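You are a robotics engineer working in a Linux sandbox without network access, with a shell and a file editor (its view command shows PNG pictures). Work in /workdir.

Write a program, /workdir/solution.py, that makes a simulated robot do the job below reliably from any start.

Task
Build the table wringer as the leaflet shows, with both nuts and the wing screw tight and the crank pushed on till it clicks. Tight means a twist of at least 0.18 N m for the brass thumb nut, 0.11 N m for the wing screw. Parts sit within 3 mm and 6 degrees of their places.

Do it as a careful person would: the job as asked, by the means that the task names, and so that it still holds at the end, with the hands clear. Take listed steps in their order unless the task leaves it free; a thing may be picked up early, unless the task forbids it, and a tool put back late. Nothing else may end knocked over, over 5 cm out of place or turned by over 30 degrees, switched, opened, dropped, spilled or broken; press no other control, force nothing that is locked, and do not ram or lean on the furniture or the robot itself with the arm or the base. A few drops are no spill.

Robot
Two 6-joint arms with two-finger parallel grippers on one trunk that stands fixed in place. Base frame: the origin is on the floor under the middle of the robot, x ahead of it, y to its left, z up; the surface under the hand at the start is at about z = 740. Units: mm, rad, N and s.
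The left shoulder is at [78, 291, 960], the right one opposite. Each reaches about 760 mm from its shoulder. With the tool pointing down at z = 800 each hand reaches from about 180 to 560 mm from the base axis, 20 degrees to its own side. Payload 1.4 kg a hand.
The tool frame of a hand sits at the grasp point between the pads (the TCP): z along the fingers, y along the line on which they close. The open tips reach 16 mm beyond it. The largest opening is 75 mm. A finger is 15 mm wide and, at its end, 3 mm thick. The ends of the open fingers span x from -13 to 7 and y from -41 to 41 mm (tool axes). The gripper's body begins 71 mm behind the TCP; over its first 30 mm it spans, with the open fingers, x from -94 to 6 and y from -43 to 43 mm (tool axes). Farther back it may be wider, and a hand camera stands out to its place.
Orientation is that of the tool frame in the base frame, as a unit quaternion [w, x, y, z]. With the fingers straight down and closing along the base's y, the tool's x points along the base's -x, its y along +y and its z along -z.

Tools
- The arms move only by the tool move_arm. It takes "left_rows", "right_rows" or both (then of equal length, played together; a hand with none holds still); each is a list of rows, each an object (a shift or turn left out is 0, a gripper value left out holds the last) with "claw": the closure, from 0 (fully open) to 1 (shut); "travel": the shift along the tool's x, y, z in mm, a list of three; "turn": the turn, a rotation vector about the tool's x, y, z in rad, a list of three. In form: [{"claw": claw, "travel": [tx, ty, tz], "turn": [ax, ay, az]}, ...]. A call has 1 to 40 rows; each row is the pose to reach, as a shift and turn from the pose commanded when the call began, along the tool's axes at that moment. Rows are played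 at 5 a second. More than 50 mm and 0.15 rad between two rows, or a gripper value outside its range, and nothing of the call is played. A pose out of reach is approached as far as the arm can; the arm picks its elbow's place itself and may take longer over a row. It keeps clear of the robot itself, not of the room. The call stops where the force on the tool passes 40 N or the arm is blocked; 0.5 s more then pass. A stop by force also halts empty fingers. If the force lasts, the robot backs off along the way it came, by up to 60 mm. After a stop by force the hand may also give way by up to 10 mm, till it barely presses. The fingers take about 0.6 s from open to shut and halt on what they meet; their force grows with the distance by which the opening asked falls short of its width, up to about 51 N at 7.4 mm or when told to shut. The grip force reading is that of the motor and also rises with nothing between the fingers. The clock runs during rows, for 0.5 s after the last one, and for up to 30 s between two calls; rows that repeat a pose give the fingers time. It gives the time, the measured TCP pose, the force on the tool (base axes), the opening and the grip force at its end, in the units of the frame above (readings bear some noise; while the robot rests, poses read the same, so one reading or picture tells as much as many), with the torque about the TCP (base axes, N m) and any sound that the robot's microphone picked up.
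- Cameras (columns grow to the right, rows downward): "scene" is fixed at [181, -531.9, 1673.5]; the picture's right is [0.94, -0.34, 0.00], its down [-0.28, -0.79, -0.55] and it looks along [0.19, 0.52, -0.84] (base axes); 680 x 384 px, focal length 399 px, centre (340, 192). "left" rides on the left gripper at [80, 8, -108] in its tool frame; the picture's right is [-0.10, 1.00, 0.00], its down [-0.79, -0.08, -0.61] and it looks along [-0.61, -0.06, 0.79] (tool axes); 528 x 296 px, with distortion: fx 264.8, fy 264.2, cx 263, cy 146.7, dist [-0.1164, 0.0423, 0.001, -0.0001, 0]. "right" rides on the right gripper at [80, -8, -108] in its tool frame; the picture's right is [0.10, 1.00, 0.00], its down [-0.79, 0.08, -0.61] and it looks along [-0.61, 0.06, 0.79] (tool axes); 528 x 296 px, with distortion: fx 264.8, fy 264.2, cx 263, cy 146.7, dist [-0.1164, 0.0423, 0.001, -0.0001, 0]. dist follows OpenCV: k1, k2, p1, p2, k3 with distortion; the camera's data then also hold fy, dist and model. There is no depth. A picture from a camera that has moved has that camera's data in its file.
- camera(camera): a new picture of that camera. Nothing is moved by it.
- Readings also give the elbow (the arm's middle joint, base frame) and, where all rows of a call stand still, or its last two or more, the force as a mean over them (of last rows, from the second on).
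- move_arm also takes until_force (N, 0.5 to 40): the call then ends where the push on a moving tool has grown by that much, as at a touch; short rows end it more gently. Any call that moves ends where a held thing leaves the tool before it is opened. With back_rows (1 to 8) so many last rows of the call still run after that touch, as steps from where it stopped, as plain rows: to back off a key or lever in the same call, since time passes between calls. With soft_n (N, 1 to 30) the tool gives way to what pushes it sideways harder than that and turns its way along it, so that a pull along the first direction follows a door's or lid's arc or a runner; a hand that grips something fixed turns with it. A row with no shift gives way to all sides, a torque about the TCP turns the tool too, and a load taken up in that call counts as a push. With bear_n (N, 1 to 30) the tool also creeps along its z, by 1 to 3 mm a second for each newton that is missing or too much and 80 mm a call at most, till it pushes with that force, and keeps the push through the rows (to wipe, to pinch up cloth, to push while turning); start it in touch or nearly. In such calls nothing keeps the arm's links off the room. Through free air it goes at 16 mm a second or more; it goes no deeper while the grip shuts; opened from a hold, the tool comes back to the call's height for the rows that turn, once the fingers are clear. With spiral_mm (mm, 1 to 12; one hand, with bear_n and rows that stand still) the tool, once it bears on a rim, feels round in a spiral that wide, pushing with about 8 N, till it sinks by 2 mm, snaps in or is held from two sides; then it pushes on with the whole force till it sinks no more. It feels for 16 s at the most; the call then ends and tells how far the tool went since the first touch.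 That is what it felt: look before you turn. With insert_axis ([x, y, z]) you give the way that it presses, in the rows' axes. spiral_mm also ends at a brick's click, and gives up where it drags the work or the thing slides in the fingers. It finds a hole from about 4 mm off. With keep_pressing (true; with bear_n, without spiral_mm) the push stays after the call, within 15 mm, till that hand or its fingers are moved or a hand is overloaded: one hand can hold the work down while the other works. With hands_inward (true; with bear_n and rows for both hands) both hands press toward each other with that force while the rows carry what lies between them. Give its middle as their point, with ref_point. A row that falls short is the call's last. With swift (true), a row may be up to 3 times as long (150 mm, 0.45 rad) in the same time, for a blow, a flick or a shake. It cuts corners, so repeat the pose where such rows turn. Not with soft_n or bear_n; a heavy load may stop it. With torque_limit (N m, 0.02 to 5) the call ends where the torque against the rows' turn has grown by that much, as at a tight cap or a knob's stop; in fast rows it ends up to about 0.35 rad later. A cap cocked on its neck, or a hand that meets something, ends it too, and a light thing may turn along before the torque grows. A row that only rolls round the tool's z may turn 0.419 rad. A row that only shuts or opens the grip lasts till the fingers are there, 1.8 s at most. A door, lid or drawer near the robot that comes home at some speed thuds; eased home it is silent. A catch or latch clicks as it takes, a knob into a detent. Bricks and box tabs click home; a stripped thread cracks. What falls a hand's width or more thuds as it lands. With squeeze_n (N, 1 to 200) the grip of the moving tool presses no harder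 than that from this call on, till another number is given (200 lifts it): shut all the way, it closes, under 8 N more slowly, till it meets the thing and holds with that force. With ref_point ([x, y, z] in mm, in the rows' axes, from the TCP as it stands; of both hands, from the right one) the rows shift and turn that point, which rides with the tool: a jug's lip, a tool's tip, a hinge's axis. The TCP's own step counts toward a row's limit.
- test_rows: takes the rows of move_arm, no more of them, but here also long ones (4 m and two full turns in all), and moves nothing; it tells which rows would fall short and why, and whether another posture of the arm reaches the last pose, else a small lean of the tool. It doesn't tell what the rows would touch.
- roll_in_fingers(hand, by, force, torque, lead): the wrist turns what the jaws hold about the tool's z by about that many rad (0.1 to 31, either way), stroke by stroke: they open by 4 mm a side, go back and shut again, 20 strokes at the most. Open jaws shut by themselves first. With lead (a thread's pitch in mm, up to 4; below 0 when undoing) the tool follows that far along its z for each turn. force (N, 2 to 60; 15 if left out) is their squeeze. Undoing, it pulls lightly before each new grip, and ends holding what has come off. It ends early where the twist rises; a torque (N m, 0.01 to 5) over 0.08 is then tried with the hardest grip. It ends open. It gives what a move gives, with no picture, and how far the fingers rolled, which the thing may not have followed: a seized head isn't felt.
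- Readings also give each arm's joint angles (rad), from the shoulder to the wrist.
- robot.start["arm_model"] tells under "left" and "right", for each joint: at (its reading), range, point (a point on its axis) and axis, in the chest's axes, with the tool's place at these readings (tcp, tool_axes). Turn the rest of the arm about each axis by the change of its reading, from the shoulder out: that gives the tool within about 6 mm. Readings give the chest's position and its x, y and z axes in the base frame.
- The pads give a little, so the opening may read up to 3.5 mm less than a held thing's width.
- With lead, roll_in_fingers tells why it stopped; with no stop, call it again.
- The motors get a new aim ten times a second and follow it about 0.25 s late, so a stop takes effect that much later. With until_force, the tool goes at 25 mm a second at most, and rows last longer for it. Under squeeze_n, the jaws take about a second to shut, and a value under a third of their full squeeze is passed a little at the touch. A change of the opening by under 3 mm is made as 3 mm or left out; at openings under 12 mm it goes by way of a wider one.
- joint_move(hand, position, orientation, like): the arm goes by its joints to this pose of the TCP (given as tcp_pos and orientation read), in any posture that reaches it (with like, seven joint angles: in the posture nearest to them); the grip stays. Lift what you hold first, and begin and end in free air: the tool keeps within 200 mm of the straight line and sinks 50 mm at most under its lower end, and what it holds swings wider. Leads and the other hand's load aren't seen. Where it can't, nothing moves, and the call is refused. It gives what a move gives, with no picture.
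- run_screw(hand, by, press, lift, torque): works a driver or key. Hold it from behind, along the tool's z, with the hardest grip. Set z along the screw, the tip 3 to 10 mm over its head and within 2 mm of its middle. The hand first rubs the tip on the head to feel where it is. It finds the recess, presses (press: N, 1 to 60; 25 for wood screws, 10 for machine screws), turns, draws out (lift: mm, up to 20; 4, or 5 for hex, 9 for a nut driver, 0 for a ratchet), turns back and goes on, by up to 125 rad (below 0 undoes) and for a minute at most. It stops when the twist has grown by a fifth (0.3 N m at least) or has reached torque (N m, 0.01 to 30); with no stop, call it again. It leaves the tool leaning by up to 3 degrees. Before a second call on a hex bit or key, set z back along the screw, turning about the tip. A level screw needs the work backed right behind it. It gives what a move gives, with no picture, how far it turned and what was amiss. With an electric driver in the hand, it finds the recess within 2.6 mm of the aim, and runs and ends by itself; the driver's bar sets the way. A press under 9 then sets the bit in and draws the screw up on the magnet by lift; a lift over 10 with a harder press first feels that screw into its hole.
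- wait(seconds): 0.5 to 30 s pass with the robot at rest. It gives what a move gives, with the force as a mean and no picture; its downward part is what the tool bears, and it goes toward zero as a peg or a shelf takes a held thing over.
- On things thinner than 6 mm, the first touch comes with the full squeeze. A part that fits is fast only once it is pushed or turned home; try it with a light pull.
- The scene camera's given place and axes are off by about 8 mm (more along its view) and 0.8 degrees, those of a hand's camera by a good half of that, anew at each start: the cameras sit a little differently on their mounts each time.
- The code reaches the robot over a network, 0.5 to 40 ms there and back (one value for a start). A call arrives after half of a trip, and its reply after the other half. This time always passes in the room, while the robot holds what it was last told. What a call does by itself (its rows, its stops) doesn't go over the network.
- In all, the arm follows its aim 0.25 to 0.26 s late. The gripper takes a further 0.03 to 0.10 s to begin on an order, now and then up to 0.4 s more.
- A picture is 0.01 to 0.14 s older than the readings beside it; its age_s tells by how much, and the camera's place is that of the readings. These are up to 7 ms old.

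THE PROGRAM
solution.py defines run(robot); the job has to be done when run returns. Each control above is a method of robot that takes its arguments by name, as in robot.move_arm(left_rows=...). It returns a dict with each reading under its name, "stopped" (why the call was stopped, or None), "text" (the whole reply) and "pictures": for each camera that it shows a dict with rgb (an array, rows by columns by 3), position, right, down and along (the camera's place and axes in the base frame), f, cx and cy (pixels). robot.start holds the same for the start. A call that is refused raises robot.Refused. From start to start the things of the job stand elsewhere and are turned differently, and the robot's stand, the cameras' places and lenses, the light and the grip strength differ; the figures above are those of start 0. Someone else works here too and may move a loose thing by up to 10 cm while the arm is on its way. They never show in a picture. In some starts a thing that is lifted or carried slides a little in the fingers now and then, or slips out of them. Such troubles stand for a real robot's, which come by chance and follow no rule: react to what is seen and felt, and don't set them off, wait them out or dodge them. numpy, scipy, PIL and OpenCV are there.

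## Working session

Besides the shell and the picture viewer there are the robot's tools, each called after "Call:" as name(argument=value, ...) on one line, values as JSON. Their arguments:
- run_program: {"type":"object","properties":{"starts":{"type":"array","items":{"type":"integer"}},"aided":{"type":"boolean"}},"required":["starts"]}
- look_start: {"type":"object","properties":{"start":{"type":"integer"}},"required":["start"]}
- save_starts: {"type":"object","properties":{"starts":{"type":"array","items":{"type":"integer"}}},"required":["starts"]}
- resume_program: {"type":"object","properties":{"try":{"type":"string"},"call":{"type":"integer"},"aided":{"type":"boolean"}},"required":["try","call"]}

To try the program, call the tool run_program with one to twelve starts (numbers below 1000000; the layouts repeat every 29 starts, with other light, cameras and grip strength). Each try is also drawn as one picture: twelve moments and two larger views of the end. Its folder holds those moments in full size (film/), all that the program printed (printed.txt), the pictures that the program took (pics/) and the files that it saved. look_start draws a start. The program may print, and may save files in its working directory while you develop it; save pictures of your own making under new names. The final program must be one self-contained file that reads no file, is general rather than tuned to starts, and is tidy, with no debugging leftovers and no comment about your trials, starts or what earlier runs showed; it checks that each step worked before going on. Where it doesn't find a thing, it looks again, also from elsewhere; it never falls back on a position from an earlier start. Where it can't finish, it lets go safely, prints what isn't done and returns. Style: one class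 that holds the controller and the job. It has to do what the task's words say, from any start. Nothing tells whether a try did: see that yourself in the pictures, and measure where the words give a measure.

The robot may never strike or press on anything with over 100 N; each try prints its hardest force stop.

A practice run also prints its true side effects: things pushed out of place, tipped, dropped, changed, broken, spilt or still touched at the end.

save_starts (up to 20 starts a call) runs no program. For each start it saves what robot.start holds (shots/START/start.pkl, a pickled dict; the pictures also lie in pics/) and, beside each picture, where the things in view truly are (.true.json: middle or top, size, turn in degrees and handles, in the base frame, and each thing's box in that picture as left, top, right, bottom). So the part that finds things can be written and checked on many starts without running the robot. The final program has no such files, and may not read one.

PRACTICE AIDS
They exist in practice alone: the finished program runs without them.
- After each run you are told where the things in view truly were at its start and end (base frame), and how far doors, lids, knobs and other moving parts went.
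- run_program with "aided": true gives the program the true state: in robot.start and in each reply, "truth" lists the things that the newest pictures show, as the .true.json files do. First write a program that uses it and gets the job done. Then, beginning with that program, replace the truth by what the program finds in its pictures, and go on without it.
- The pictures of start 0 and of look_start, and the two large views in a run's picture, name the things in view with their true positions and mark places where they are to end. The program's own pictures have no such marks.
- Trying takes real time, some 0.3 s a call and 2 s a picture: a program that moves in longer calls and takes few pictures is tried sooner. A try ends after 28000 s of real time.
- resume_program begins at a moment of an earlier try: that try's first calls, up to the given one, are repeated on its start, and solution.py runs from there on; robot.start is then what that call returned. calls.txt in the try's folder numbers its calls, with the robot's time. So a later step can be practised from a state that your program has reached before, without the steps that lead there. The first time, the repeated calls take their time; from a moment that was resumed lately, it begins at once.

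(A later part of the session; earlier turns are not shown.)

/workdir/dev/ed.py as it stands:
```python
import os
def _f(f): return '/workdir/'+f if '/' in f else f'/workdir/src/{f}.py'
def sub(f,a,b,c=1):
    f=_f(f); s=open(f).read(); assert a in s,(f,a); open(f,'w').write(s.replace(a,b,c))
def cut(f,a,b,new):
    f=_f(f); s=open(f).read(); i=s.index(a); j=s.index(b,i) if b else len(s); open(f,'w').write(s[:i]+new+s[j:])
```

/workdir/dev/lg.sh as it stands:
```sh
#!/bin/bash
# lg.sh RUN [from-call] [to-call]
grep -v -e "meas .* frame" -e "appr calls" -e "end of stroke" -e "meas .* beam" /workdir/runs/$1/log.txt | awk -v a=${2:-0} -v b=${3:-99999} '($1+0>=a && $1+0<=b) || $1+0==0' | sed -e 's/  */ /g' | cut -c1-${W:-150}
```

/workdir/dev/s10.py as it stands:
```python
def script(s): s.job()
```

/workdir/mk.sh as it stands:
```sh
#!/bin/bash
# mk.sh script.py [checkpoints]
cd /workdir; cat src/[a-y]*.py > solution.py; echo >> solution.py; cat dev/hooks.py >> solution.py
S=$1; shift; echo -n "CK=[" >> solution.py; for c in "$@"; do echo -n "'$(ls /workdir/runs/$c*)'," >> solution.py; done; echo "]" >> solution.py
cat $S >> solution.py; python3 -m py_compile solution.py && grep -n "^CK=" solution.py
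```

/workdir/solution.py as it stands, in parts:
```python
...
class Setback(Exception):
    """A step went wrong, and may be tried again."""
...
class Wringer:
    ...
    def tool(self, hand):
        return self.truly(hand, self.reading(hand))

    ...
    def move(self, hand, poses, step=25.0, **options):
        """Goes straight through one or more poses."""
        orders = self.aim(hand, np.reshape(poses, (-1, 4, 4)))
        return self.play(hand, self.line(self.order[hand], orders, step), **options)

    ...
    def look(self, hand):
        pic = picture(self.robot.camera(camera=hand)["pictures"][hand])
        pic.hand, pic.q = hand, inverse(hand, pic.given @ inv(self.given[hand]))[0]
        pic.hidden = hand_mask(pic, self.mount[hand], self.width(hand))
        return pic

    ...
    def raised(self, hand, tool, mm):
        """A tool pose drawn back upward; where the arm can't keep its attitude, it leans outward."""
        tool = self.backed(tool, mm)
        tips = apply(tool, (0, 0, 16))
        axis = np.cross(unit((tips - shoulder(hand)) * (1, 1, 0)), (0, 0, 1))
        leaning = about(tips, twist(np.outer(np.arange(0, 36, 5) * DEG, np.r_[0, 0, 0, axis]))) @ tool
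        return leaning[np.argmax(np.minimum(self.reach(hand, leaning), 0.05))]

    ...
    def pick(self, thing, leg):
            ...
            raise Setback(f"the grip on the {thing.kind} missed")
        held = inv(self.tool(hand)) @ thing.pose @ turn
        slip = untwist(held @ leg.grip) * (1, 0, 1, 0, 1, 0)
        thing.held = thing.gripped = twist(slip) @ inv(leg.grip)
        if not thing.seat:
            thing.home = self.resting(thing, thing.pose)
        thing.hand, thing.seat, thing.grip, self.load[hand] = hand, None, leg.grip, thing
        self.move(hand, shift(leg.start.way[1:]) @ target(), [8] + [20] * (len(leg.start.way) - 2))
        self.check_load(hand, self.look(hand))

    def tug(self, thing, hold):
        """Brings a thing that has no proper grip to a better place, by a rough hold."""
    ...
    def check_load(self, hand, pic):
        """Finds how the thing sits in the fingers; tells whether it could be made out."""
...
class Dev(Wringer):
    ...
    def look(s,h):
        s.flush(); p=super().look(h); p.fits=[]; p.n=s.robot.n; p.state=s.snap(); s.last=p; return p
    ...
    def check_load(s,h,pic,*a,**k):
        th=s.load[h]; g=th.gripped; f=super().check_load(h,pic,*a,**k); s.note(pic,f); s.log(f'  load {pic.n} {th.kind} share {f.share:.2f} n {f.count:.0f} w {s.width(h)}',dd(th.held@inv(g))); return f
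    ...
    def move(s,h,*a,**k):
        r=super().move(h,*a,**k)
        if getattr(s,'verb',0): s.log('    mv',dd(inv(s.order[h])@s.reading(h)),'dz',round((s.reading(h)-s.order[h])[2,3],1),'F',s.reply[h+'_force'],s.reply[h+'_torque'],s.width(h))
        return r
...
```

View /workdir/tmp/a.png

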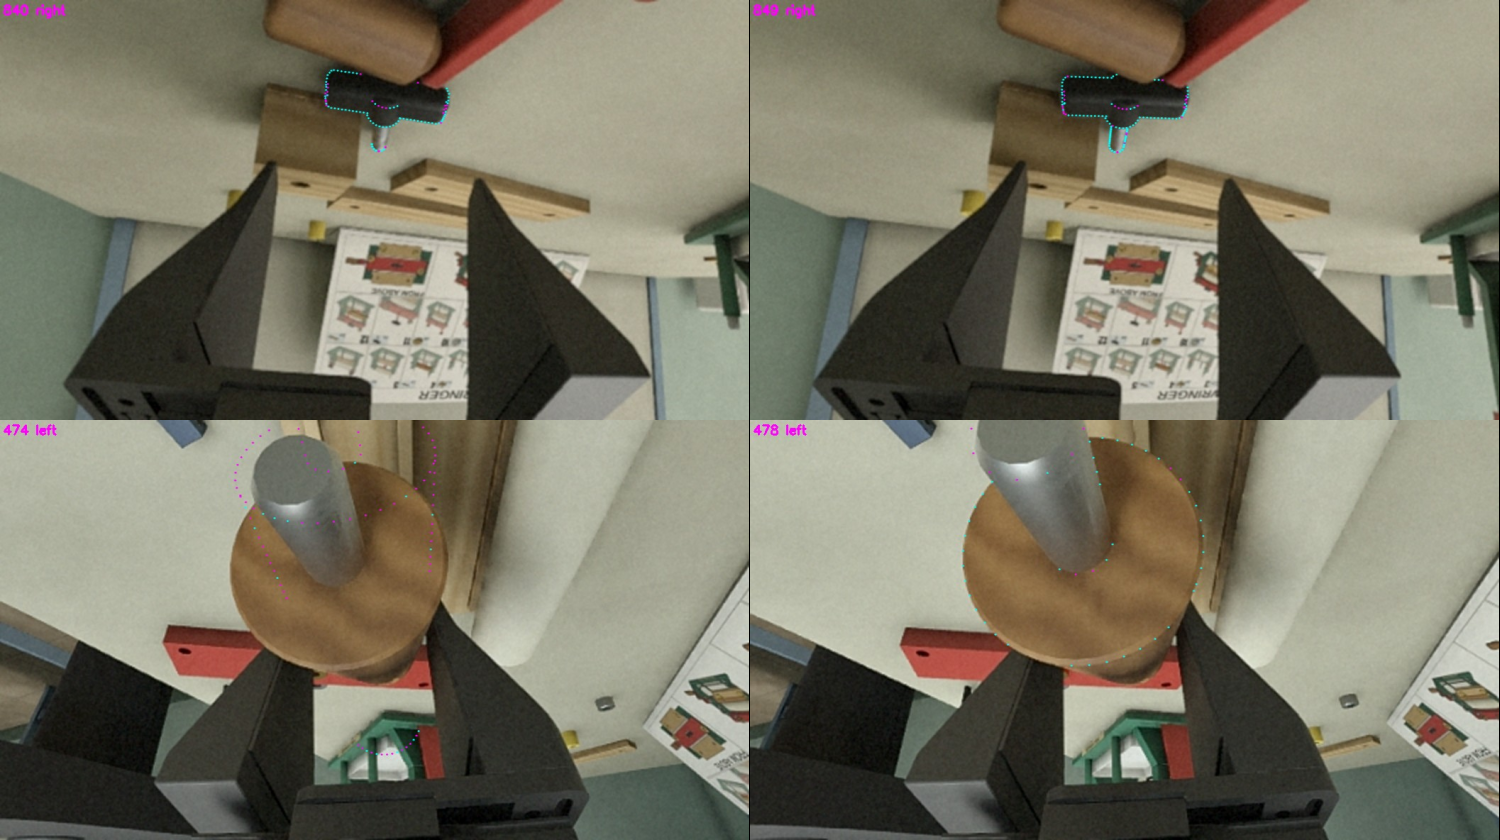

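```bash
cd /workdir; export OMP_NUM_THREADS=1; cat > tmp/e5.py <<'E'
from ed import *
sub('l_hands','''        self.check_load(hand, self.look(hand))

    def tug(''','''        fit = self.check_load(hand, self.look(hand))
        if fit.share < 0.4 and fit.count > 40 and thing.model.radius > 70:
            self.move(hand, self.raised(hand, self.tool(hand), 25), 8)
            if self.check_load(hand, self.look(hand)).share < 0.4:
                raise Setback(f"the {thing.kind} can't be made out in the fingers")

    def tug(''')
E
PYTHONPATH=dev python3 tmp/e5.py; ./mk.sh dev/s10.py; python3 -c "import ast;ast.parse(open('solution.py').read())"; python3 -m pyflakes solution.py 2>/dev/null | head
```

```text
2998:CK=[]
```

Call:
run_program(starts=[207,214,215,202,203,222,223,225,226])

```text
start 207: the program ran to its end; ended at 2204 s after 1285 calls; force stops 0; side effects: none; picture: runs/043_start207/film.png
truly, at the start (base frame, mm): wringer frame middle [571.0, 16.0, 849.0], turned -105.0 degrees; drip pan middle [383.0, 407.0, 750.0], turned -25.0 degrees; bronze bearing middle [353.0, 157.0, 751.0], turned 6.0 degrees; pressure block middle [551.0, -412.0, 753.0], turned 122.0 degrees; bronze bearing middle [736.0, 242.0, 751.0], turned 37.0 degrees; pressure block middle [296.0, -408.0, 753.0], turned -96.0 degrees; wooden roller middle [532.0, 307.0, 770.0], turned 1.0 degrees; top roller middle [614.0, 318.0, 770.0], turned -179.0 degrees; leaf spring middle [404.0, -37.0, 750.0], turned 92.0 degrees; top beam middle [313.0, -51.0, 750.0], turned -93.0 degrees; steel collar middle [371.0, -417.0, 746.0], turned 154.0 degrees; feed board middle [492.0, -252.0, 746.0], turned -84.0 degrees; cloth guide middle [414.0, -256.0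, 751.0], turned 61.0 degrees; steel collar middle [558.0, -308.0, 746.0], turned -22.0 degrees; feed board middle [697.0, -497.0, 746.0], turned -167.0 degrees; cloth guide middle [403.0, -186.0, 751.0], turned 80.0 degrees
truly, at the end (base frame, mm): wringer frame middle [401.0, 22.0, 849.0], turned -141.0 degrees; drip pan middle [398.0, 20.0, 764.0], turned 39.0 degrees; pressure block middle [321.0, -44.0, 877.0], turned -141.0 degrees; wooden roller middle [391.0, 15.0, 820.0], turned -51.0 degrees; top roller middle [400.0, 20.0, 864.0], turned -51.0 degrees; top beam middle [398.0, 20.0, 926.0], turned 39.0 degrees; steel collar middle [310.0, -32.0, 938.0], turned 176.0 degrees; feed board middle [435.0, -25.0, 834.0], turned -141.0 degrees; cloth guide middle [314.0, 26.0, 851.0], turned 176.0 degrees; steel collar middle [486.0, 70.0, 938.0], turned -173.0 degrees; feed board middle [361.0, 65.0, 834.0], turned -141.0 degrees; cloth guide middle [407.0, 102.0, 851.0], turned -17.0 degrees; brass thumb nut middle [310.0, -31.0, 952.0], turned -58.0 degrees; brass thumb nut middle [485.0, 70.0, 952.0], turned -33.0 degrees; wing screw middle [398.0, 20.0, 937.0], turned 69.0 degrees; crank middle [278.0, -75.0, 790.0], turned 129.0 degrees
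BUILT

start 214: the program ran to its end; ended at 1380 s after 791 calls; force stops 0; side effects: none; picture: runs/043_start214/film.png
truly, at the start (base frame, mm): wringer frame middle [574.0, 25.0, 849.0], turned 84.0 degrees; drip pan middle [376.0, 358.0, 750.0], turned -86.0 degrees; bronze bearing middle [457.0, 90.0, 751.0], turned -34.0 degrees; pressure block middle [455.0, -94.0, 753.0], turned -88.0 degrees; bronze bearing middle [349.0, 209.0, 751.0], turned 53.0 degrees; pressure block middle [347.0, -486.0, 753.0], turned 83.0 degrees; wooden roller middle [526.0, 330.0, 770.0], turned 27.0 degrees; top roller middle [594.0, 376.0, 770.0], turned -153.0 degrees; leaf spring middle [370.0, 16.0, 750.0], turned -89.0 degrees; top beam middle [294.0, -62.0, 750.0], turned -95.0 degrees; steel collar middle [248.0, -226.0, 746.0], turned -166.0 degrees; feed board middle [470.0, -265.0, 746.0], turned -88.0 degrees; cloth guide middle [369.0, -156.0, 751.0], turned -173.0 degrees; steel collar middle [424.0, -147.0, 746.0], turned -66.0 degrees; feed board middle [718.0, -423.0, 746.0], turned -83.0 degrees; cloth guide middle [631.0, -159.0, 751.0], turned 38.0 degrees
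truly, at the end (base frame, mm): wringer frame middle [379.0, 46.0, 849.0], turned 45.0 degrees; drip pan middle [382.0, 50.0, 764.0], turned -135.0 degrees; pressure block middle [313.0, -21.0, 877.0], turned 45.0 degrees; wooden roller middle [390.0, 58.0, 820.0], turned 135.0 degrees; leaf spring middle [384.0, 51.0, 895.0], turned -135.0 degrees; top beam middle [383.0, 51.0, 926.0], turned -135.0 degrees; steel collar middle [248.0, -226.0, 746.0], turned -166.0 degrees; feed board middle [470.0, -265.0, 746.0], turned -88.0 degrees; cloth guide middle [369.0, -156.0, 751.0], turned -173.0 degrees; steel collar middle [465.0, 109.0, 938.0], turned -113.0 degrees; feed board middle [718.0, -423.0, 746.0], turned -83.0 degrees; cloth guide middle [631.0, -159.0, 751.0], turned 38.0 degrees; brass thumb nut middle [524.0, -142.0, 748.0], turned -133.0 degrees; brass thumb nut middle [348.0, -292.0, 748.0], turned -101.0 degrees; wing screw middle [556.0, -352.0, 748.0], turned -118.0 degrees; crank middle [311.0, -365.0, 752.0], turned -5.0 degrees
Setback: the pan slipped from the fingers.
Setback: the collar is not where it was.
Setback: the collar is not where it was.
Setback: the collar is not where it was.
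Setback: the collar is not where it was.
Setback: the collar is not where it was.
Setback: the collar is not where it was.
Setback: the collar is not where it was.
CRASH <run_path>.Setback: the collar is not where it was

start 215: the program ran to its end; ended at 2815 s after 1652 calls; force stops 0; side effects: none; picture: runs/043_start215/film.png
truly, at the start (base frame, mm): wringer frame middle [573.0, -86.0, 849.0], turned -97.0 degrees; drip pan middle [402.0, 400.0, 750.0], turned 106.0 degrees; bronze bearing middle [436.0, 250.0, 751.0], turned 74.0 degrees; pressure block middle [384.0, -258.0, 753.0], turned 84.0 degrees; bronze bearing middle [369.0, 243.0, 751.0], turned -60.0 degrees; pressure block middle [406.0, -175.0, 753.0], turned -41.0 degrees; wooden roller middle [561.0, 220.0, 770.0], turned -18.0 degrees; top roller middle [642.0, 204.0, 770.0], turned 162.0 degrees; leaf spring middle [464.0, -76.0, 750.0], turned -88.0 degrees; top beam middle [391.0, -14.0, 750.0], turned -89.0 degrees; steel collar middle [450.0, 87.0, 746.0], turned 13.0 degrees; feed board middle [570.0, -315.0, 746.0], turned -88.0 degrees; cloth guide middle [677.0, -257.0, 751.0], turned -67.0 degrees; steel collar middle [715.0, -137.0, 746.0], turned -166.0 degrees; feed board middle [713.0, -418.0, 746.0], turned 25.0 degrees; cloth guide middle [632.0, -585.0, 751.0], turned 154.0 degrees
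truly, at the end (base frame, mm): wringer frame middle [430.0, -154.0, 849.0], turned -133.0 degrees; drip pan middle [425.0, -158.0, 764.0], turned -133.0 degrees; wooden roller middle [420.0, -163.0, 820.0], turned 137.0 degrees; top roller middle [428.0, -157.0, 864.0], turned -43.0 degrees; leaf spring middle [427.0, -155.0, 895.0], turned -133.0 degrees; top beam middle [427.0, -157.0, 926.0], turned -133.0 degrees; steel collar middle [347.0, -219.0, 938.0], turned 106.0 degrees; cloth guide middle [343.0, -161.0, 851.0], turned 54.0 degrees; steel collar middle [508.0, -96.0, 938.0], turned -135.0 degrees; feed board middle [384.0, -119.0, 834.0], turned -133.0 degrees; brass thumb nut middle [507.0, -96.0, 952.0], turned 69.0 degrees; brass thumb nut middle [346.0, -219.0, 952.0], turned 173.0 degrees; wing screw middle [427.0, -157.0, 937.0], turned 46.0 degrees; screw stand middle [505.0, -424.0, 759.0], turned -90.0 degrees
Setback: the board does not get nearer to its place.
Setback: the wooden roller has slid in the fingers.
Setback: the beam is not where it was.
Setback: the beam is not where it was.
Setback: the board does not get nearer to its place.
Setback: the board is not where it was.
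BUILT

start 202: the program ran to its end; ended at 2279 s after 1301 calls; force stops 0; side effects: none; picture: runs/043_start202/film.png
truly, at the start (base frame, mm): wringer frame middle [532.0, 84.0, 849.0], turned -95.0 degrees; drip pan middle [394.0, 501.0, 750.0], turned 87.0 degrees; bronze bearing middle [459.0, 268.0, 751.0], turned 62.0 degrees; pressure block middle [319.0, -136.0, 753.0], turned -83.0 degrees; bronze bearing middle [699.0, 76.0, 751.0], turned -44.0 degrees; pressure block middle [793.0, -259.0, 753.0], turned 73.0 degrees; wooden roller middle [535.0, 385.0, 770.0], turned -7.0 degrees; top roller middle [618.0, 385.0, 770.0], turned 173.0 degrees; leaf spring middle [382.0, 78.0, 750.0], turned 72.0 degrees; top beam middle [298.0, 79.0, 750.0], turned 89.0 degrees; steel collar middle [373.0, -72.0, 746.0], turned -146.0 degrees; feed board middle [390.0, -202.0, 746.0], turned 91.0 degrees; cloth guide middle [465.0, -493.0, 751.0], turned -36.0 degrees; steel collar middle [327.0, -200.0, 746.0], turned 118.0 degrees; feed board middle [569.0, -150.0, 746.0], turned -124.0 degrees; cloth guide middle [490.0, -449.0, 751.0], turned -142.0 degrees
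truly, at the end (base frame, mm): wringer frame middle [345.0, 150.0, 849.0], turned -115.0 degrees; drip pan middle [343.0, 145.0, 764.0], turned -115.0 degrees; bronze bearing middle [385.0, 237.0, 809.0], turned -115.0 degrees; pressure block middle [385.0, 236.0, 876.0], turned -115.0 degrees; wooden roller middle [339.0, 137.0, 820.0], turned -25.0 degrees; top roller middle [344.0, 146.0, 864.0], turned -25.0 degrees; leaf spring middle [343.0, 145.0, 895.0], turned 65.0 degrees; top beam middle [343.0, 146.0, 926.0], turned 65.0 degrees; steel collar middle [399.0, 228.0, 938.0], turned 176.0 degrees; feed board middle [395.0, 120.0, 834.0], turned 66.0 degrees; cloth guide middle [265.0, 115.0, 851.0], turned 89.0 degrees; steel collar middle [286.0, 61.0, 938.0], turned 60.0 degrees; feed board middle [291.0, 169.0, 834.0], turned -115.0 degrees; cloth guide middle [316.0, 224.0, 851.0], turned -76.0 degrees; brass thumb nut middle [286.0, 61.0, 952.0], turned 113.0 degrees; brass thumb nut middle [400.0, 229.0, 952.0], turned -172.0 degrees
Setback: the screw does not get tight.
Setback: the guide is not where it was.
BUILT

start 203: the program ran to its end; ended at 2253 s after 1315 calls; force stops 0; side effects: none; picture: runs/043_start203/film.png
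truly, at the start (base frame, mm): wringer frame middle [526.0, 91.0, 849.0], turned 67.0 degrees; drip pan middle [339.0, 459.0, 750.0], turned -113.0 degrees; bronze bearing middle [317.0, 243.0, 751.0], turned -118.0 degrees; pressure block middle [446.0, -363.0, 753.0], turned 83.0 degrees; bronze bearing middle [496.0, 273.0, 751.0], turned -80.0 degrees; pressure block middle [262.0, -145.0, 753.0], turned -23.0 degrees; wooden roller middle [493.0, 434.0, 770.0], turned -11.0 degrees; top roller middle [575.0, 428.0, 770.0], turned 169.0 degrees; leaf spring middle [354.0, 53.0, 750.0], turned -90.0 degrees; top beam middle [294.0, 88.0, 750.0], turned -93.0 degrees; steel collar middle [292.0, -355.0, 746.0], turned 101.0 degrees; feed board middle [471.0, -166.0, 746.0], turned -87.0 degrees; cloth guide middle [267.0, -210.0, 751.0], turned 142.0 degrees; steel collar middle [532.0, -188.0, 746.0], turned -20.0 degrees; feed board middle [597.0, -189.0, 746.0], turned -85.0 degrees; cloth guide middle [489.0, -281.0, 751.0], turned 111.0 degrees
truly, at the end (base frame, mm): wringer frame middle [439.0, 128.0, 849.0], turned 27.0 degrees; drip pan middle [443.0, 130.0, 764.0], turned -153.0 degrees; pressure block middle [532.0, 174.0, 877.0], turned -153.0 degrees; bronze bearing middle [532.0, 174.0, 809.0], turned -153.0 degrees; pressure block middle [353.0, 84.0, 876.0], turned 26.0 degrees; wooden roller middle [451.0, 133.0, 820.0], turned 117.0 degrees; top roller middle [441.0, 129.0, 864.0], turned 116.0 degrees; leaf spring middle [441.0, 128.0, 895.0], turned -153.0 degrees; top beam middle [443.0, 130.0, 926.0], turned -153.0 degrees; steel collar middle [540.0, 159.0, 938.0], turned -30.0 degrees; feed board middle [417.0, 182.0, 834.0],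 turned -153.0 degrees; cloth guide middle [416.0, 52.0, 851.0], turned -27.0 degrees; steel collar middle [346.0, 100.0, 938.0], turned -113.0 degrees; feed board middle [470.0, 78.0, 834.0], turned -153.0 degrees; cloth guide middle [523.0, 106.0, 851.0], turned 93.0 degrees; brass thumb nut middle [346.0, 100.0, 952.0], turned -35.0 degrees
Setback: the bearing slipped from the fingers.
Setback: the spring slipped from the fingers.
BUILT

start 222: the program ran to its end; ended at 2935 s after 1623 calls; force stops 18, the hardest at 62 N; side effects: mg stand was pushed out of place; picture: runs/043_start222/film.png
truly, at the start (base frame, mm): wringer frame middle [506.0, 104.0, 849.0], turned 111.0 degrees; drip pan middle [254.0, 553.0, 750.0], turned -87.0 degrees; bronze bearing middle [284.0, 425.0, 751.0], turned 161.0 degrees; pressure block middle [216.0, -140.0, 753.0], turned 101.0 degrees; bronze bearing middle [563.0, 291.0, 751.0], turned -121.0 degrees; pressure block middle [341.0, -42.0, 753.0], turned 112.0 degrees; wooden roller middle [437.0, 460.0, 770.0], turned -19.0 degrees; top roller middle [518.0, 442.0, 770.0], turned 161.0 degrees; leaf spring middle [278.0, 120.0, 750.0], turned -96.0 degrees; top beam middle [196.0, 113.0, 750.0], turned -90.0 degrees; steel collar middle [274.0, -118.0, 746.0], turned 50.0 degrees; feed board middle [428.0, -130.0, 746.0], turned -88.0 degrees; cloth guide middle [326.0, 143.0, 751.0], turned -94.0 degrees; steel collar middle [322.0, -158.0, 746.0], turned 141.0 degrees; feed board middle [563.0, -343.0, 746.0], turned 84.0 degrees; cloth guide middle [473.0, -339.0, 751.0], turned 109.0 degrees
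truly, at the end (base frame, mm): wringer frame middle [412.0, 78.0, 849.0], turned 68.0 degrees; drip pan middle [413.0, 83.0, 764.0], turned 68.0 degrees; wooden roller middle [418.0, 93.0, 820.0], turned 158.0 degrees; top roller middle [415.0, 82.0, 864.0], turned 158.0 degrees; top beam middle [415.0, 83.0, 926.0], turned 68.0 degrees; steel collar middle [468.0, 169.0, 938.0], turned 137.0 degrees; feed board middle [361.0, 105.0, 834.0], turned -112.0 degrees; cloth guide middle [343.0, 332.0, 751.0], turned 37.0 degrees; feed board middle [354.0, -283.0, 746.0], turned -179.0 degrees; cloth guide middle [473.0, -339.0, 751.0], turned 109.0 degrees; brass thumb nut middle [467.0, 169.0, 952.0], turned 144.0 degrees; wing screw middle [415.0, 83.0, 937.0], turned -173.0 degrees; crank middle [291.0, -406.0, 752.0], turned 6.0 degrees; screw stand middle [305.0, -360.0, 759.0], turned -84.0 degrees; roller rest middle [479.0, 455.0, 747.0], turned -109.0 degrees
Setback: the beam does not get nearer to its place.
Setback: the beam does not get nearer to its place.
Setback: the beam is not where it was.
Setback: the beam does not get nearer to its place.
Setback: the collar can't be made out in the fingers.
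Setback: the board slipped from the fingers.
Setback: the right hand was stopped: stopped in row 3 (right hand): the force on the tool passed its limit at 43 N (the readings are from after the stop); the commanded pose is now the measured one.
Setback: the board is not where it was.
Setback: the right hand was stopped: stopped in row 7 (right hand): the force on the tool passed its limit at 48 N (the readings are from after the stop); the commanded pose is now the measured one.
Setback: the board is not where it was.
Setback: the board is out of reach.
Setback: the board is not where it was.
CRASH <run_path>.Setback: the board is not where it was

start 223: the program ran to its end; ended at 2220 s after 1337 calls; force stops 0; side effects: none; picture: runs/043_start223/film.png
truly, at the start (base frame, mm): wringer frame middle [542.0, -82.0, 849.0], turned 85.0 degrees; drip pan middle [338.0, 365.0, 750.0], turned -31.0 degrees; bronze bearing middle [415.0, 153.0, 751.0], turned 62.0 degrees; pressure block middle [237.0, -210.0, 753.0], turned -172.0 degrees; bronze bearing middle [585.0, 102.0, 751.0], turned 31.0 degrees; pressure block middle [402.0, -286.0, 753.0], turned -115.0 degrees; wooden roller middle [491.0, 284.0, 770.0], turned 0.0 degrees; top roller middle [573.0, 293.0, 770.0], turned 179.0 degrees; leaf spring middle [425.0, 1.0, 750.0], turned -96.0 degrees; top beam middle [320.0, -6.0, 750.0], turned -102.0 degrees; steel collar middle [548.0, -362.0, 746.0], turned 93.0 degrees; feed board middle [480.0, -308.0, 746.0], turned -83.0 degrees; cloth guide middle [475.0, -420.0, 751.0], turned -130.0 degrees; steel collar middle [374.0, -159.0, 746.0], turned -151.0 degrees; feed board middle [687.0, -358.0, 746.0], turned 31.0 degrees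; cloth guide middle [401.0, -521.0, 751.0], turned 26.0 degrees
truly, at the end (base frame, mm): wringer frame middle [397.0, -71.0, 849.0], turned 51.0 degrees; drip pan middle [401.0, -69.0, 764.0], turned -129.0 degrees; bronze bearing middle [463.0, 10.0, 809.0], turned 51.0 degrees; pressure block middle [337.0, -145.0, 876.0], turned -129.0 degrees; wooden roller middle [406.0, -61.0, 820.0], turned 141.0 degrees; top roller middle [399.0, -68.0, 864.0], turned -39.0 degrees; leaf spring middle [401.0, -67.0, 895.0], turned 51.0 degrees; top beam middle [401.0, -66.0, 926.0], turned 50.0 degrees; steel collar middle [325.0, -133.0, 938.0], turned 155.0 degrees; feed board middle [445.0, -105.0, 834.0], turned -130.0 degrees; cloth guide middle [407.0, -150.0, 851.0], turned -170.0 degrees; feed board middle [376.0, -56.0, 783.0], turned 52.0 degrees; cloth guide middle [484.0, -58.0, 851.0], turned -98.0 degrees; brass thumb nut middle [476.0, 0.0, 952.0], turned 144.0 degrees; brass thumb nut middle [324.0, -134.0, 952.0], turned -142.0 degrees; wing screw middle [401.0, -66.0, 937.0], turned 68.0 degrees
Setback: the board slipped from the fingers.
Setback: the board is not where it was.
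Setback: the board is not where it was.
Setback: the board is out of reach.
Setback: the right hand finds no clear way.
Setback: the crank does not click home.
BUILT

start 225: the program ran to its end; ended at 1729 s after 965 calls; force stops 2, the hardest at 53 N; side effects: none; picture: runs/043_start225/film.png
truly, at the start (base frame, mm): wringer frame middle [520.0, 52.0, 849.0], turned -91.0 degrees; drip pan middle [438.0, 443.0, 750.0], turned -89.0 degrees; bronze bearing middle [673.0, 123.0, 751.0], turned 129.0 degrees; pressure block middle [394.0, -235.0, 753.0], turned -166.0 degrees; bronze bearing middle [323.0, 236.0, 751.0], turned -179.0 degrees; pressure block middle [688.0, -247.0, 753.0], turned -98.0 degrees; wooden roller middle [574.0, 350.0, 770.0], turned -9.0 degrees; top roller middle [656.0, 347.0, 770.0], turned 171.0 degrees; leaf spring middle [393.0, -23.0, 750.0], turned -89.0 degrees; top beam middle [329.0, 43.0, 750.0], turned -95.0 degrees; steel collar middle [284.0, -144.0, 746.0], turned -154.0 degrees; feed board middle [517.0, -202.0, 746.0], turned -82.0 degrees; cloth guide middle [436.0, -100.0, 751.0], turned 74.0 degrees; steel collar middle [683.0, -387.0, 746.0], turned 122.0 degrees; feed board middle [620.0, -256.0, 746.0], turned -85.0 degrees; cloth guide middle [458.0, -444.0, 751.0], turned 135.0 degrees
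truly, at the end (base frame, mm): wringer frame middle [345.0, 77.0, 849.0], turned -132.0 degrees; drip pan middle [343.0, 73.0, 764.0], turned -131.0 degrees; bronze bearing middle [275.0, -1.0, 809.0], turned -132.0 degrees; wooden roller middle [334.0, 66.0, 820.0], turned -42.0 degrees; top roller middle [343.0, 74.0, 864.0], turned -42.0 degrees; leaf spring middle [273.0, -2.0, 884.0], turned -137.0 degrees; top beam middle [342.0, 74.0, 926.0], turned -132.0 degrees; steel collar middle [285.0, 3.0, 938.0], turned 23.0 degrees; feed board middle [517.0, -202.0, 746.0], turned -82.0 degrees; cloth guide middle [470.0, -151.0, 751.0], turned 171.0 degrees; steel collar middle [421.0, 137.0, 938.0], turned -173.0 degrees; feed board middle [620.0, -256.0, 746.0], turned -85.0 degrees; cloth guide middle [458.0, -444.0, 751.0], turned 135.0 degrees; brass thumb nut middle [647.0, 48.0, 748.0], turned 84.0 degrees; wing screw middle [612.0, -473.0, 748.0], turned -38.0 degrees; crank middle [358.0, -335.0, 752.0], turned 10.0 degrees
Setback: the right hand was stopped: stopped in row 5 (right hand): the force on the tool passed its limit at 53 N (the readings are from after the stop); the commanded pose is now the measured one.
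Setback: the right hand does not get to where it was sent.
Setback: the collar can't be made out in the fingers.
Setback: the nut does not get tight.
Setback: the nut does not get tight.
Setback: the nut does not sit in its place.
Setback: the nut is not where it was.
Setback: not found: nut.
Setback: the nut is not where it was.
Setback: the nut is not where it was.
CRASH <run_path>.Setback: the nut is not where it was

start 226: the program ran to its end; ended at 563 s after 282 calls; force stops 1, the hardest at 40 N; side effects: none; picture: runs/043_start226/film.png
truly, at the start (base frame, mm): wringer frame middle [489.0, 284.0, 849.0], turned -77.0 degrees; drip pan middle [303.0, 632.0, 750.0], turned 119.0 degrees; bronze bearing middle [656.0, 404.0, 751.0], turned 43.0 degrees; pressure block middle [301.0, -32.0, 753.0], turned 34.0 degrees; bronze bearing middle [660.0, 252.0, 751.0], turned -19.0 degrees; pressure block middle [682.0, 80.0, 753.0], turned 62.0 degrees; wooden roller middle [452.0, 607.0, 770.0], turned -11.0 degrees; top roller middle [534.0, 602.0, 770.0], turned 169.0 degrees; leaf spring middle [329.0, 290.0, 750.0], turned -87.0 degrees; top beam middle [263.0, 272.0, 750.0], turned 91.0 degrees; steel collar middle [242.0, 66.0, 746.0], turned -20.0 degrees; feed board middle [435.0, 33.0, 746.0], turned -96.0 degrees; cloth guide middle [609.0, -241.0, 751.0], turned -72.0 degrees; steel collar middle [280.0, 16.0, 746.0], turned 142.0 degrees; feed board middle [617.0, -95.0, 746.0], turned 175.0 degrees; cloth guide middle [511.0, -223.0, 751.0], turned 87.0 degrees
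truly, at the end (base frame, mm): wringer frame middle [519.0, 211.0, 849.0], turned 84.0 degrees; drip pan middle [365.0, 188.0, 758.0], turned 44.0 degrees; bronze bearing middle [656.0, 404.0, 751.0], turned 43.0 degrees; pressure block middle [301.0, -32.0, 753.0], turned 34.0 degrees; bronze bearing middle [660.0, 252.0, 751.0], turned -19.0 degrees; pressure block middle [682.0, 80.0, 753.0], turned 62.0 degrees; wooden roller middle [465.0, 627.0, 770.0], turned -6.0 degrees; top roller middle [700.0, 588.0, 762.0], turned 175.0 degrees; leaf spring middle [410.0, -266.0, 750.0], turned 151.0 degrees; top beam middle [452.0, 467.0, 750.0], turned -7.0 degrees; steel collar middle [242.0, 66.0, 746.0], turned -20.0 degrees; feed board middle [353.0, -296.0, 746.0], turned 151.0 degrees; cloth guide middle [609.0, -241.0, 751.0], turned -72.0 degrees; feed board middle [617.0, -95.0, 746.0], turned 175.0 degrees; cloth guide middle [511.0, -223.0, 751.0], turned 87.0 degrees; brass thumb nut middle [251.0, -210.0, 748.0], turned -104.0 degrees
Setback: the pan can't be made out in the fingers.
Setback: the pan slipped from the fingers.
Setback: the pan can't be made out in the fingers.
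Setback: the left hand was stopped: stopped in row 19 (left hand): the force on the tool passed its limit at 40 N (the readings are from after the stop); the commanded pose is now the measured one.
Setback: the frame is not where it should be.
Setback: the pan slipped from the fingers.
Setback: the pan does not sit in its place.
CRASH <run_path>.Setback: the pan does not sit in its place
```

```bash
cd /workdir; cat > dev/l.sh <<'E'
#!/bin/bash
W=${W:-170} /workdir/dev/lg.sh "$@" | grep -v -E "Traceback|File|\^|~|^ |^$|During handling|<run_path>|   mv| mv "
E
chmod +x dev/l.sh; dev/l.sh 043_start226 100 | grep -v -E "PLAN.*roller|walks" | head -90
```

```text
103 256s shut 49.2 [7.8, 5.9, 4.1]
105 258s load 105 board share 0.91 n 122 w 49.2 [-1. 0. 0.2] [ 0.1 -0.3 0. ]
107 263s load 107 board share 0.97 n 122 w 49.2 [-0.9 0. 0.2] [-0. -0.1 0.1]
112 270s meas 112 board share 0.98 n 136 sur 1 [-0.7 -1.6 0.2] [-0. 0.2 0.5]
112 270s SWING 1 20 left 53.2 [ 96.9 0. 168.5] [ 0. 160. -0.]
120 284s shut 54.0 [1.1, 0.0, 4.3]
128 296s frame [403.9 296. ] -7 miss [-0.1 -1. 0. ] [ 0. 0. -0.4]
128 296s CK swing cpu 196 rss 408
128 296s PLAN pan left cost 2.2 tilt 20 lean 0 at [ 0. 48.6 13. ] [300.6 628.5 740. ] -> [390.5 189. 762. ] cpu 0.3
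128 296s next_walk cpu 10
128 296s SWING -1 50 left 53.2 [-103.1 0. 168.5] [ 0. 160. -0.]
133 314s shut 54.0 [3.2, 4.9, 3.7]
141 332s frame [357.5 181.3] 44 miss [-29.3 17.1 0. ] [0. 0. 0.9]
141 332s CK swing cpu 207 rss 408
141 332s PLAN pan left cost 2.2 tilt 20 lean 0 at [ 0. 48.6 13. ] [300.3 628.4 740. ] -> [357.5 181.3 762. ] cpu 0.3
141 332s next_walk cpu 8
141 332s CK placed cpu 215 rss 408
141 332s INSTALL pan [ 0. 0. 14.]
141 332s PLAN pan left cost 2.6 tilt 10 lean 0 at [-20. 48.6 13. ] [300.3 628.4 740. ] -> [357.5 181.3 762. ] cpu 0.3
143 347s meas 143 pan share 0.95 n 582 sur 1 [-0.7 -0.1 -0.5] [ 0. 0.2 -0.2]
147 352s shut 2.6 [0.4, -0.5, 2.5]
149 354s load 149 pan share 0.83 n 596 w 2.2 [-0.7 -0.1 0.5] [-0.1 -0.1 0.1]
151 359s load 151 pan share 0.73 n 595 w 2.2 [-0.5 0.2 0.6] [-0.1 -0.1 -0. ]
157 366s load 157 pan share 0.13 n 572 w 2.6 [-0.5 0.2 0.6] [-0.1 -0.1 -0. ]
158 370s SETBACK the pan can't be made out in the fingers
158 370s RECOVER
160 375s load 160 pan share 0.77 n 590 w 2.6 [-3.6 -0.1 3.2] [ 0.8 21.9 0.1]
165 382s meas 165 pan share 0.87 n 675 sur 4 [ 3.3 -0.2 0.4] [-0.1 0.2 0.4]
165 382s INSTALL pan [ 0. 0. 14.]
165 382s PLAN pan left cost 3.7 tilt 20 lean 0 at [20. 48.6 13. ] [299.2 631. 740. ] -> [360.2 182.4 779. ] cpu 0.3
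168 385s meas 168 pan share 0.97 n 551 sur 1 [ 1.1 0.1 -0.7] [0.1 0. 0.2]
172 390s shut 2.2 [-4.6, -5.7, 3.2]
173 393s > move_arm | stopped in row 8 (left hand): the held thing left the tool; the commanded pose is now the measured one
173 393s SETBACK the pan slipped from the fingers
173 393s RECOVER
179 404s meas 179 pan share 0.95 n 388 sur 2 [ 5.5 0. -0.8] [ 0.1 -0. 0. ]
179 404s INSTALL pan [ 0. 0. 14.]
179 404s PLAN pan left cost 3.7 tilt 20 lean 0 at [20. 48.6 13. ] [310.7 633.2 740. ] -> [360.2 182.3 779. ] cpu 0.3
183 414s meas 183 pan share 0.97 n 556 sur 4 [ 3. 2.4 -0.1] [ 0. -0. 0.6]
186 418s shut 2.2 [-2.6, -3.5, 3.2]
188 420s load 188 pan share 0.81 n 541 w 2.2 [ 0.5 0.2 -0.3] [ 0.3 -0.1 -0.1]
190 426s load 190 pan share 0.84 n 540 w 2.2 [ 0.7 0.4 -0.5] [ 0.4 -0. 0. ]
196 433s load 196 pan share 0.09 n 543 w 2.6 [ 0.7 0.4 -0.5] [ 0.4 -0. 0. ]
197 436s SETBACK the pan can't be made out in the fingers
197 436s RECOVER
198 440s > move_arm | stops so far: 1, the hardest at 40 N stopped in row 19 (left hand): the force on the tool passed its limit at 40 N (the readings are from after the 
198 440s RECOVER
201 446s load 201 pan share 0.06 n 544 w 2.2 [ 0.7 0.4 -0.5] [ 0.4 -0. 0. ]
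206 453s meas 206 pan share 0.92 n 549 sur 6 [ 7.4 -1.3 0.9] [-0.1 -0.1 0.8]
217 472s INSTALL pan [ 0. 0. 14.]
217 472s PLAN pan left cost 3.8 tilt 0 lean 0 at [-43. 48.6 13. ] [305.7 639.6 740. ] -> [360.4 181.5 754. ] cpu 0.3
221 482s meas 221 pan share 0.75 n 743 sur 3 [-3.8 -0.4 -0.1] [0. 0.1 0. ]
225 487s shut 2.2 [0.7, 0.7, 3.4]
227 489s load 227 pan share 0.84 n 468 w 2.2 [-2.9 0. -0.2] [-0.5 -0.6 -0.2]
228 492s > move_arm | stops so far: 1, the hardest at 40 N stopped in row 8 (left hand): the held thing left the tool; the commanded pose is now the measured one
228 492s SETBACK the pan slipped from the fingers
228 492s RECOVER
231 499s meas 231 pan share 0.64 n 706 sur 6 BAD [-3.3 4.6 1.7] [-0.4 -0.1 -3.6]
231 499s INSTALL pan [ 0. 0. 14.]
231 499s PLAN pan left cost 4.1 tilt 20 lean 0 at [20. 48.6 13. ] [372.5 554.1 740. ] -> [360.3 181.5 779. ] cpu 0.3
235 508s meas 235 pan share 0.53 n 472 sur 9 BAD [-4.1 4.4 2.6] [-0.4 -0.2 0. ]
235 508s meas 235 pan share 0.55 n 486 sur 6 [4.8 4. 2.2] [-0.3 -0.2 0. ]
240 514s shut 2.2 [-0.2, -0.6, 23.3]
242 516s load 242 pan share 0.80 n 399 w 2.2 [-10.5 0.7 1.2] [-0.4 6. -0.2]
244 521s load 244 pan share 0.82 n 384 w 2.6 [-4. -0.3 3.4] [ 0.5 -8.5 0.1]
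250 529s load 250 pan share 0.75 n 388 w 2.6 [-0. -0. 0.2] [-0. -0. -0.1]
256 535s creep to 156.0 True 2.2,-0.1,171.7 2.3,0.7,165.9 1.9,-1.0,163.9 3.4,-0.8,161.3 3.1,-0.6,158.7 3.4,-0.2,156.0 F [0.3, 0.3, 2.3]
260 539s load 260 pan share 0.79 n 386 w 2.6 [-0. -0.1 0.2] [ 0.1 -0. -0.1]
266 545s creep to 98.0 True 2.7,-0.3,113.0 2.5,-0.6,108.1 2.8,0.1,104.7 3.3,-0.2,103.0 2.5,0.2,99.8 1.6,0.6,97.5 F [0.0, -0.8, 1.3]
273 551s creep to 68.0 True 1.8,-0.2,83.7 2.3,-0.5,78.7 2.7,-0.2,76.0 3.5,-0.4,74.1 2.6,-0.3,70.9 2.7,-0.0,68.2 F [-0.3, 0.5, 1.1]
277 556s creep to 25.0 True -0.0,-0.6,30.4 1.3,-0.0,27.8 0.3,0.3,25.9 F [-0.1, 0.2, 2.7]
280 559s GAUGE 280 pan [-0.5 4.1 -4.4] True 0.80/394 [-2. -1.2 -0.9]
282 563s GAUGE 282 pan [ 1.1 3.1 -6.1] True 0.66/710 0.26/783 0.09/779 0.06/765 0.04/755 [ 0.2 -2.1 -1.1]
282 563s SETBACK the pan does not sit in its place
282 563s CK crash cpu 242 rss 522
```

```bash
cd /workdir; ls runs | tail -12; wc -l src/*.py; cat dev/l.sh; cat dev/mix.py | head -40
```

```text
042_start185
042_start186
042_start188
043_start202
043_start203
043_start207
043_start214
043_start215
043_start222
043_start223
043_start225
043_start226
    30 src/a_head.py
    94 src/b_geometry.py
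   125 src/c_arm.py
   125 src/d_shapes.py
   120 src/e_parts.py
   328 src/f_picture.py
   192 src/fz_grips.py
   130 src/g_filter.py
   165 src/h_find.py
   262 src/i_motion.py
   248 src/j_plan.py
   232 src/k_survey.py
   148 src/l_hands.py
   262 src/m_walk.py
   402 src/n_job.py
     4 src/z_run.py
  2867 total
#!/bin/bash
W=${W:-170} /workdir/dev/lg.sh "$@" | grep -v -E "Traceback|File|\^|~|^ |^$|During handling|<run_path>|   mv| mv "
import sys,cv2,numpy as np,glob
# mix.py run item,item  (item: call number, or fNN for a film picture) -> tmp/a.png
ims=[]; a=sys.argv[1:]
for run,ns in zip(a[::2],a[1::2]):
    for n in ns.split(','):
        ims.append(cv2.imread(glob.glob(f'/workdir/runs/{run}/film/{n[1:]}_*')[0] if n[0]=='f' else f'/workdir/runs/{run}/ov/{int(n):04d}.jpg'))
k=len(ims); c=1 if k==1 else 2 if k<=4 else 3; w=min(1056,1500//c); h=w*592//1056
def fit(i):
    s=min(w/i.shape[1],h/i.shape[0]); j=cv2.resize(i,None,fx=s,fy=s,interpolation=cv2.INTER_AREA)[:h,:w]; o=np.zeros((h,w,3),'u1'); o[:j.shape[0],:j.shape[1]]=j; return o
ims=[fit(i) for i in ims]
while len(ims)%c: ims.append(0*ims[0])
cv2.imwrite('/workdir/tmp/a.png',np.vstack([np.hstack(ims[i:i+c]) for i in range(0,len(ims),c)]))
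```

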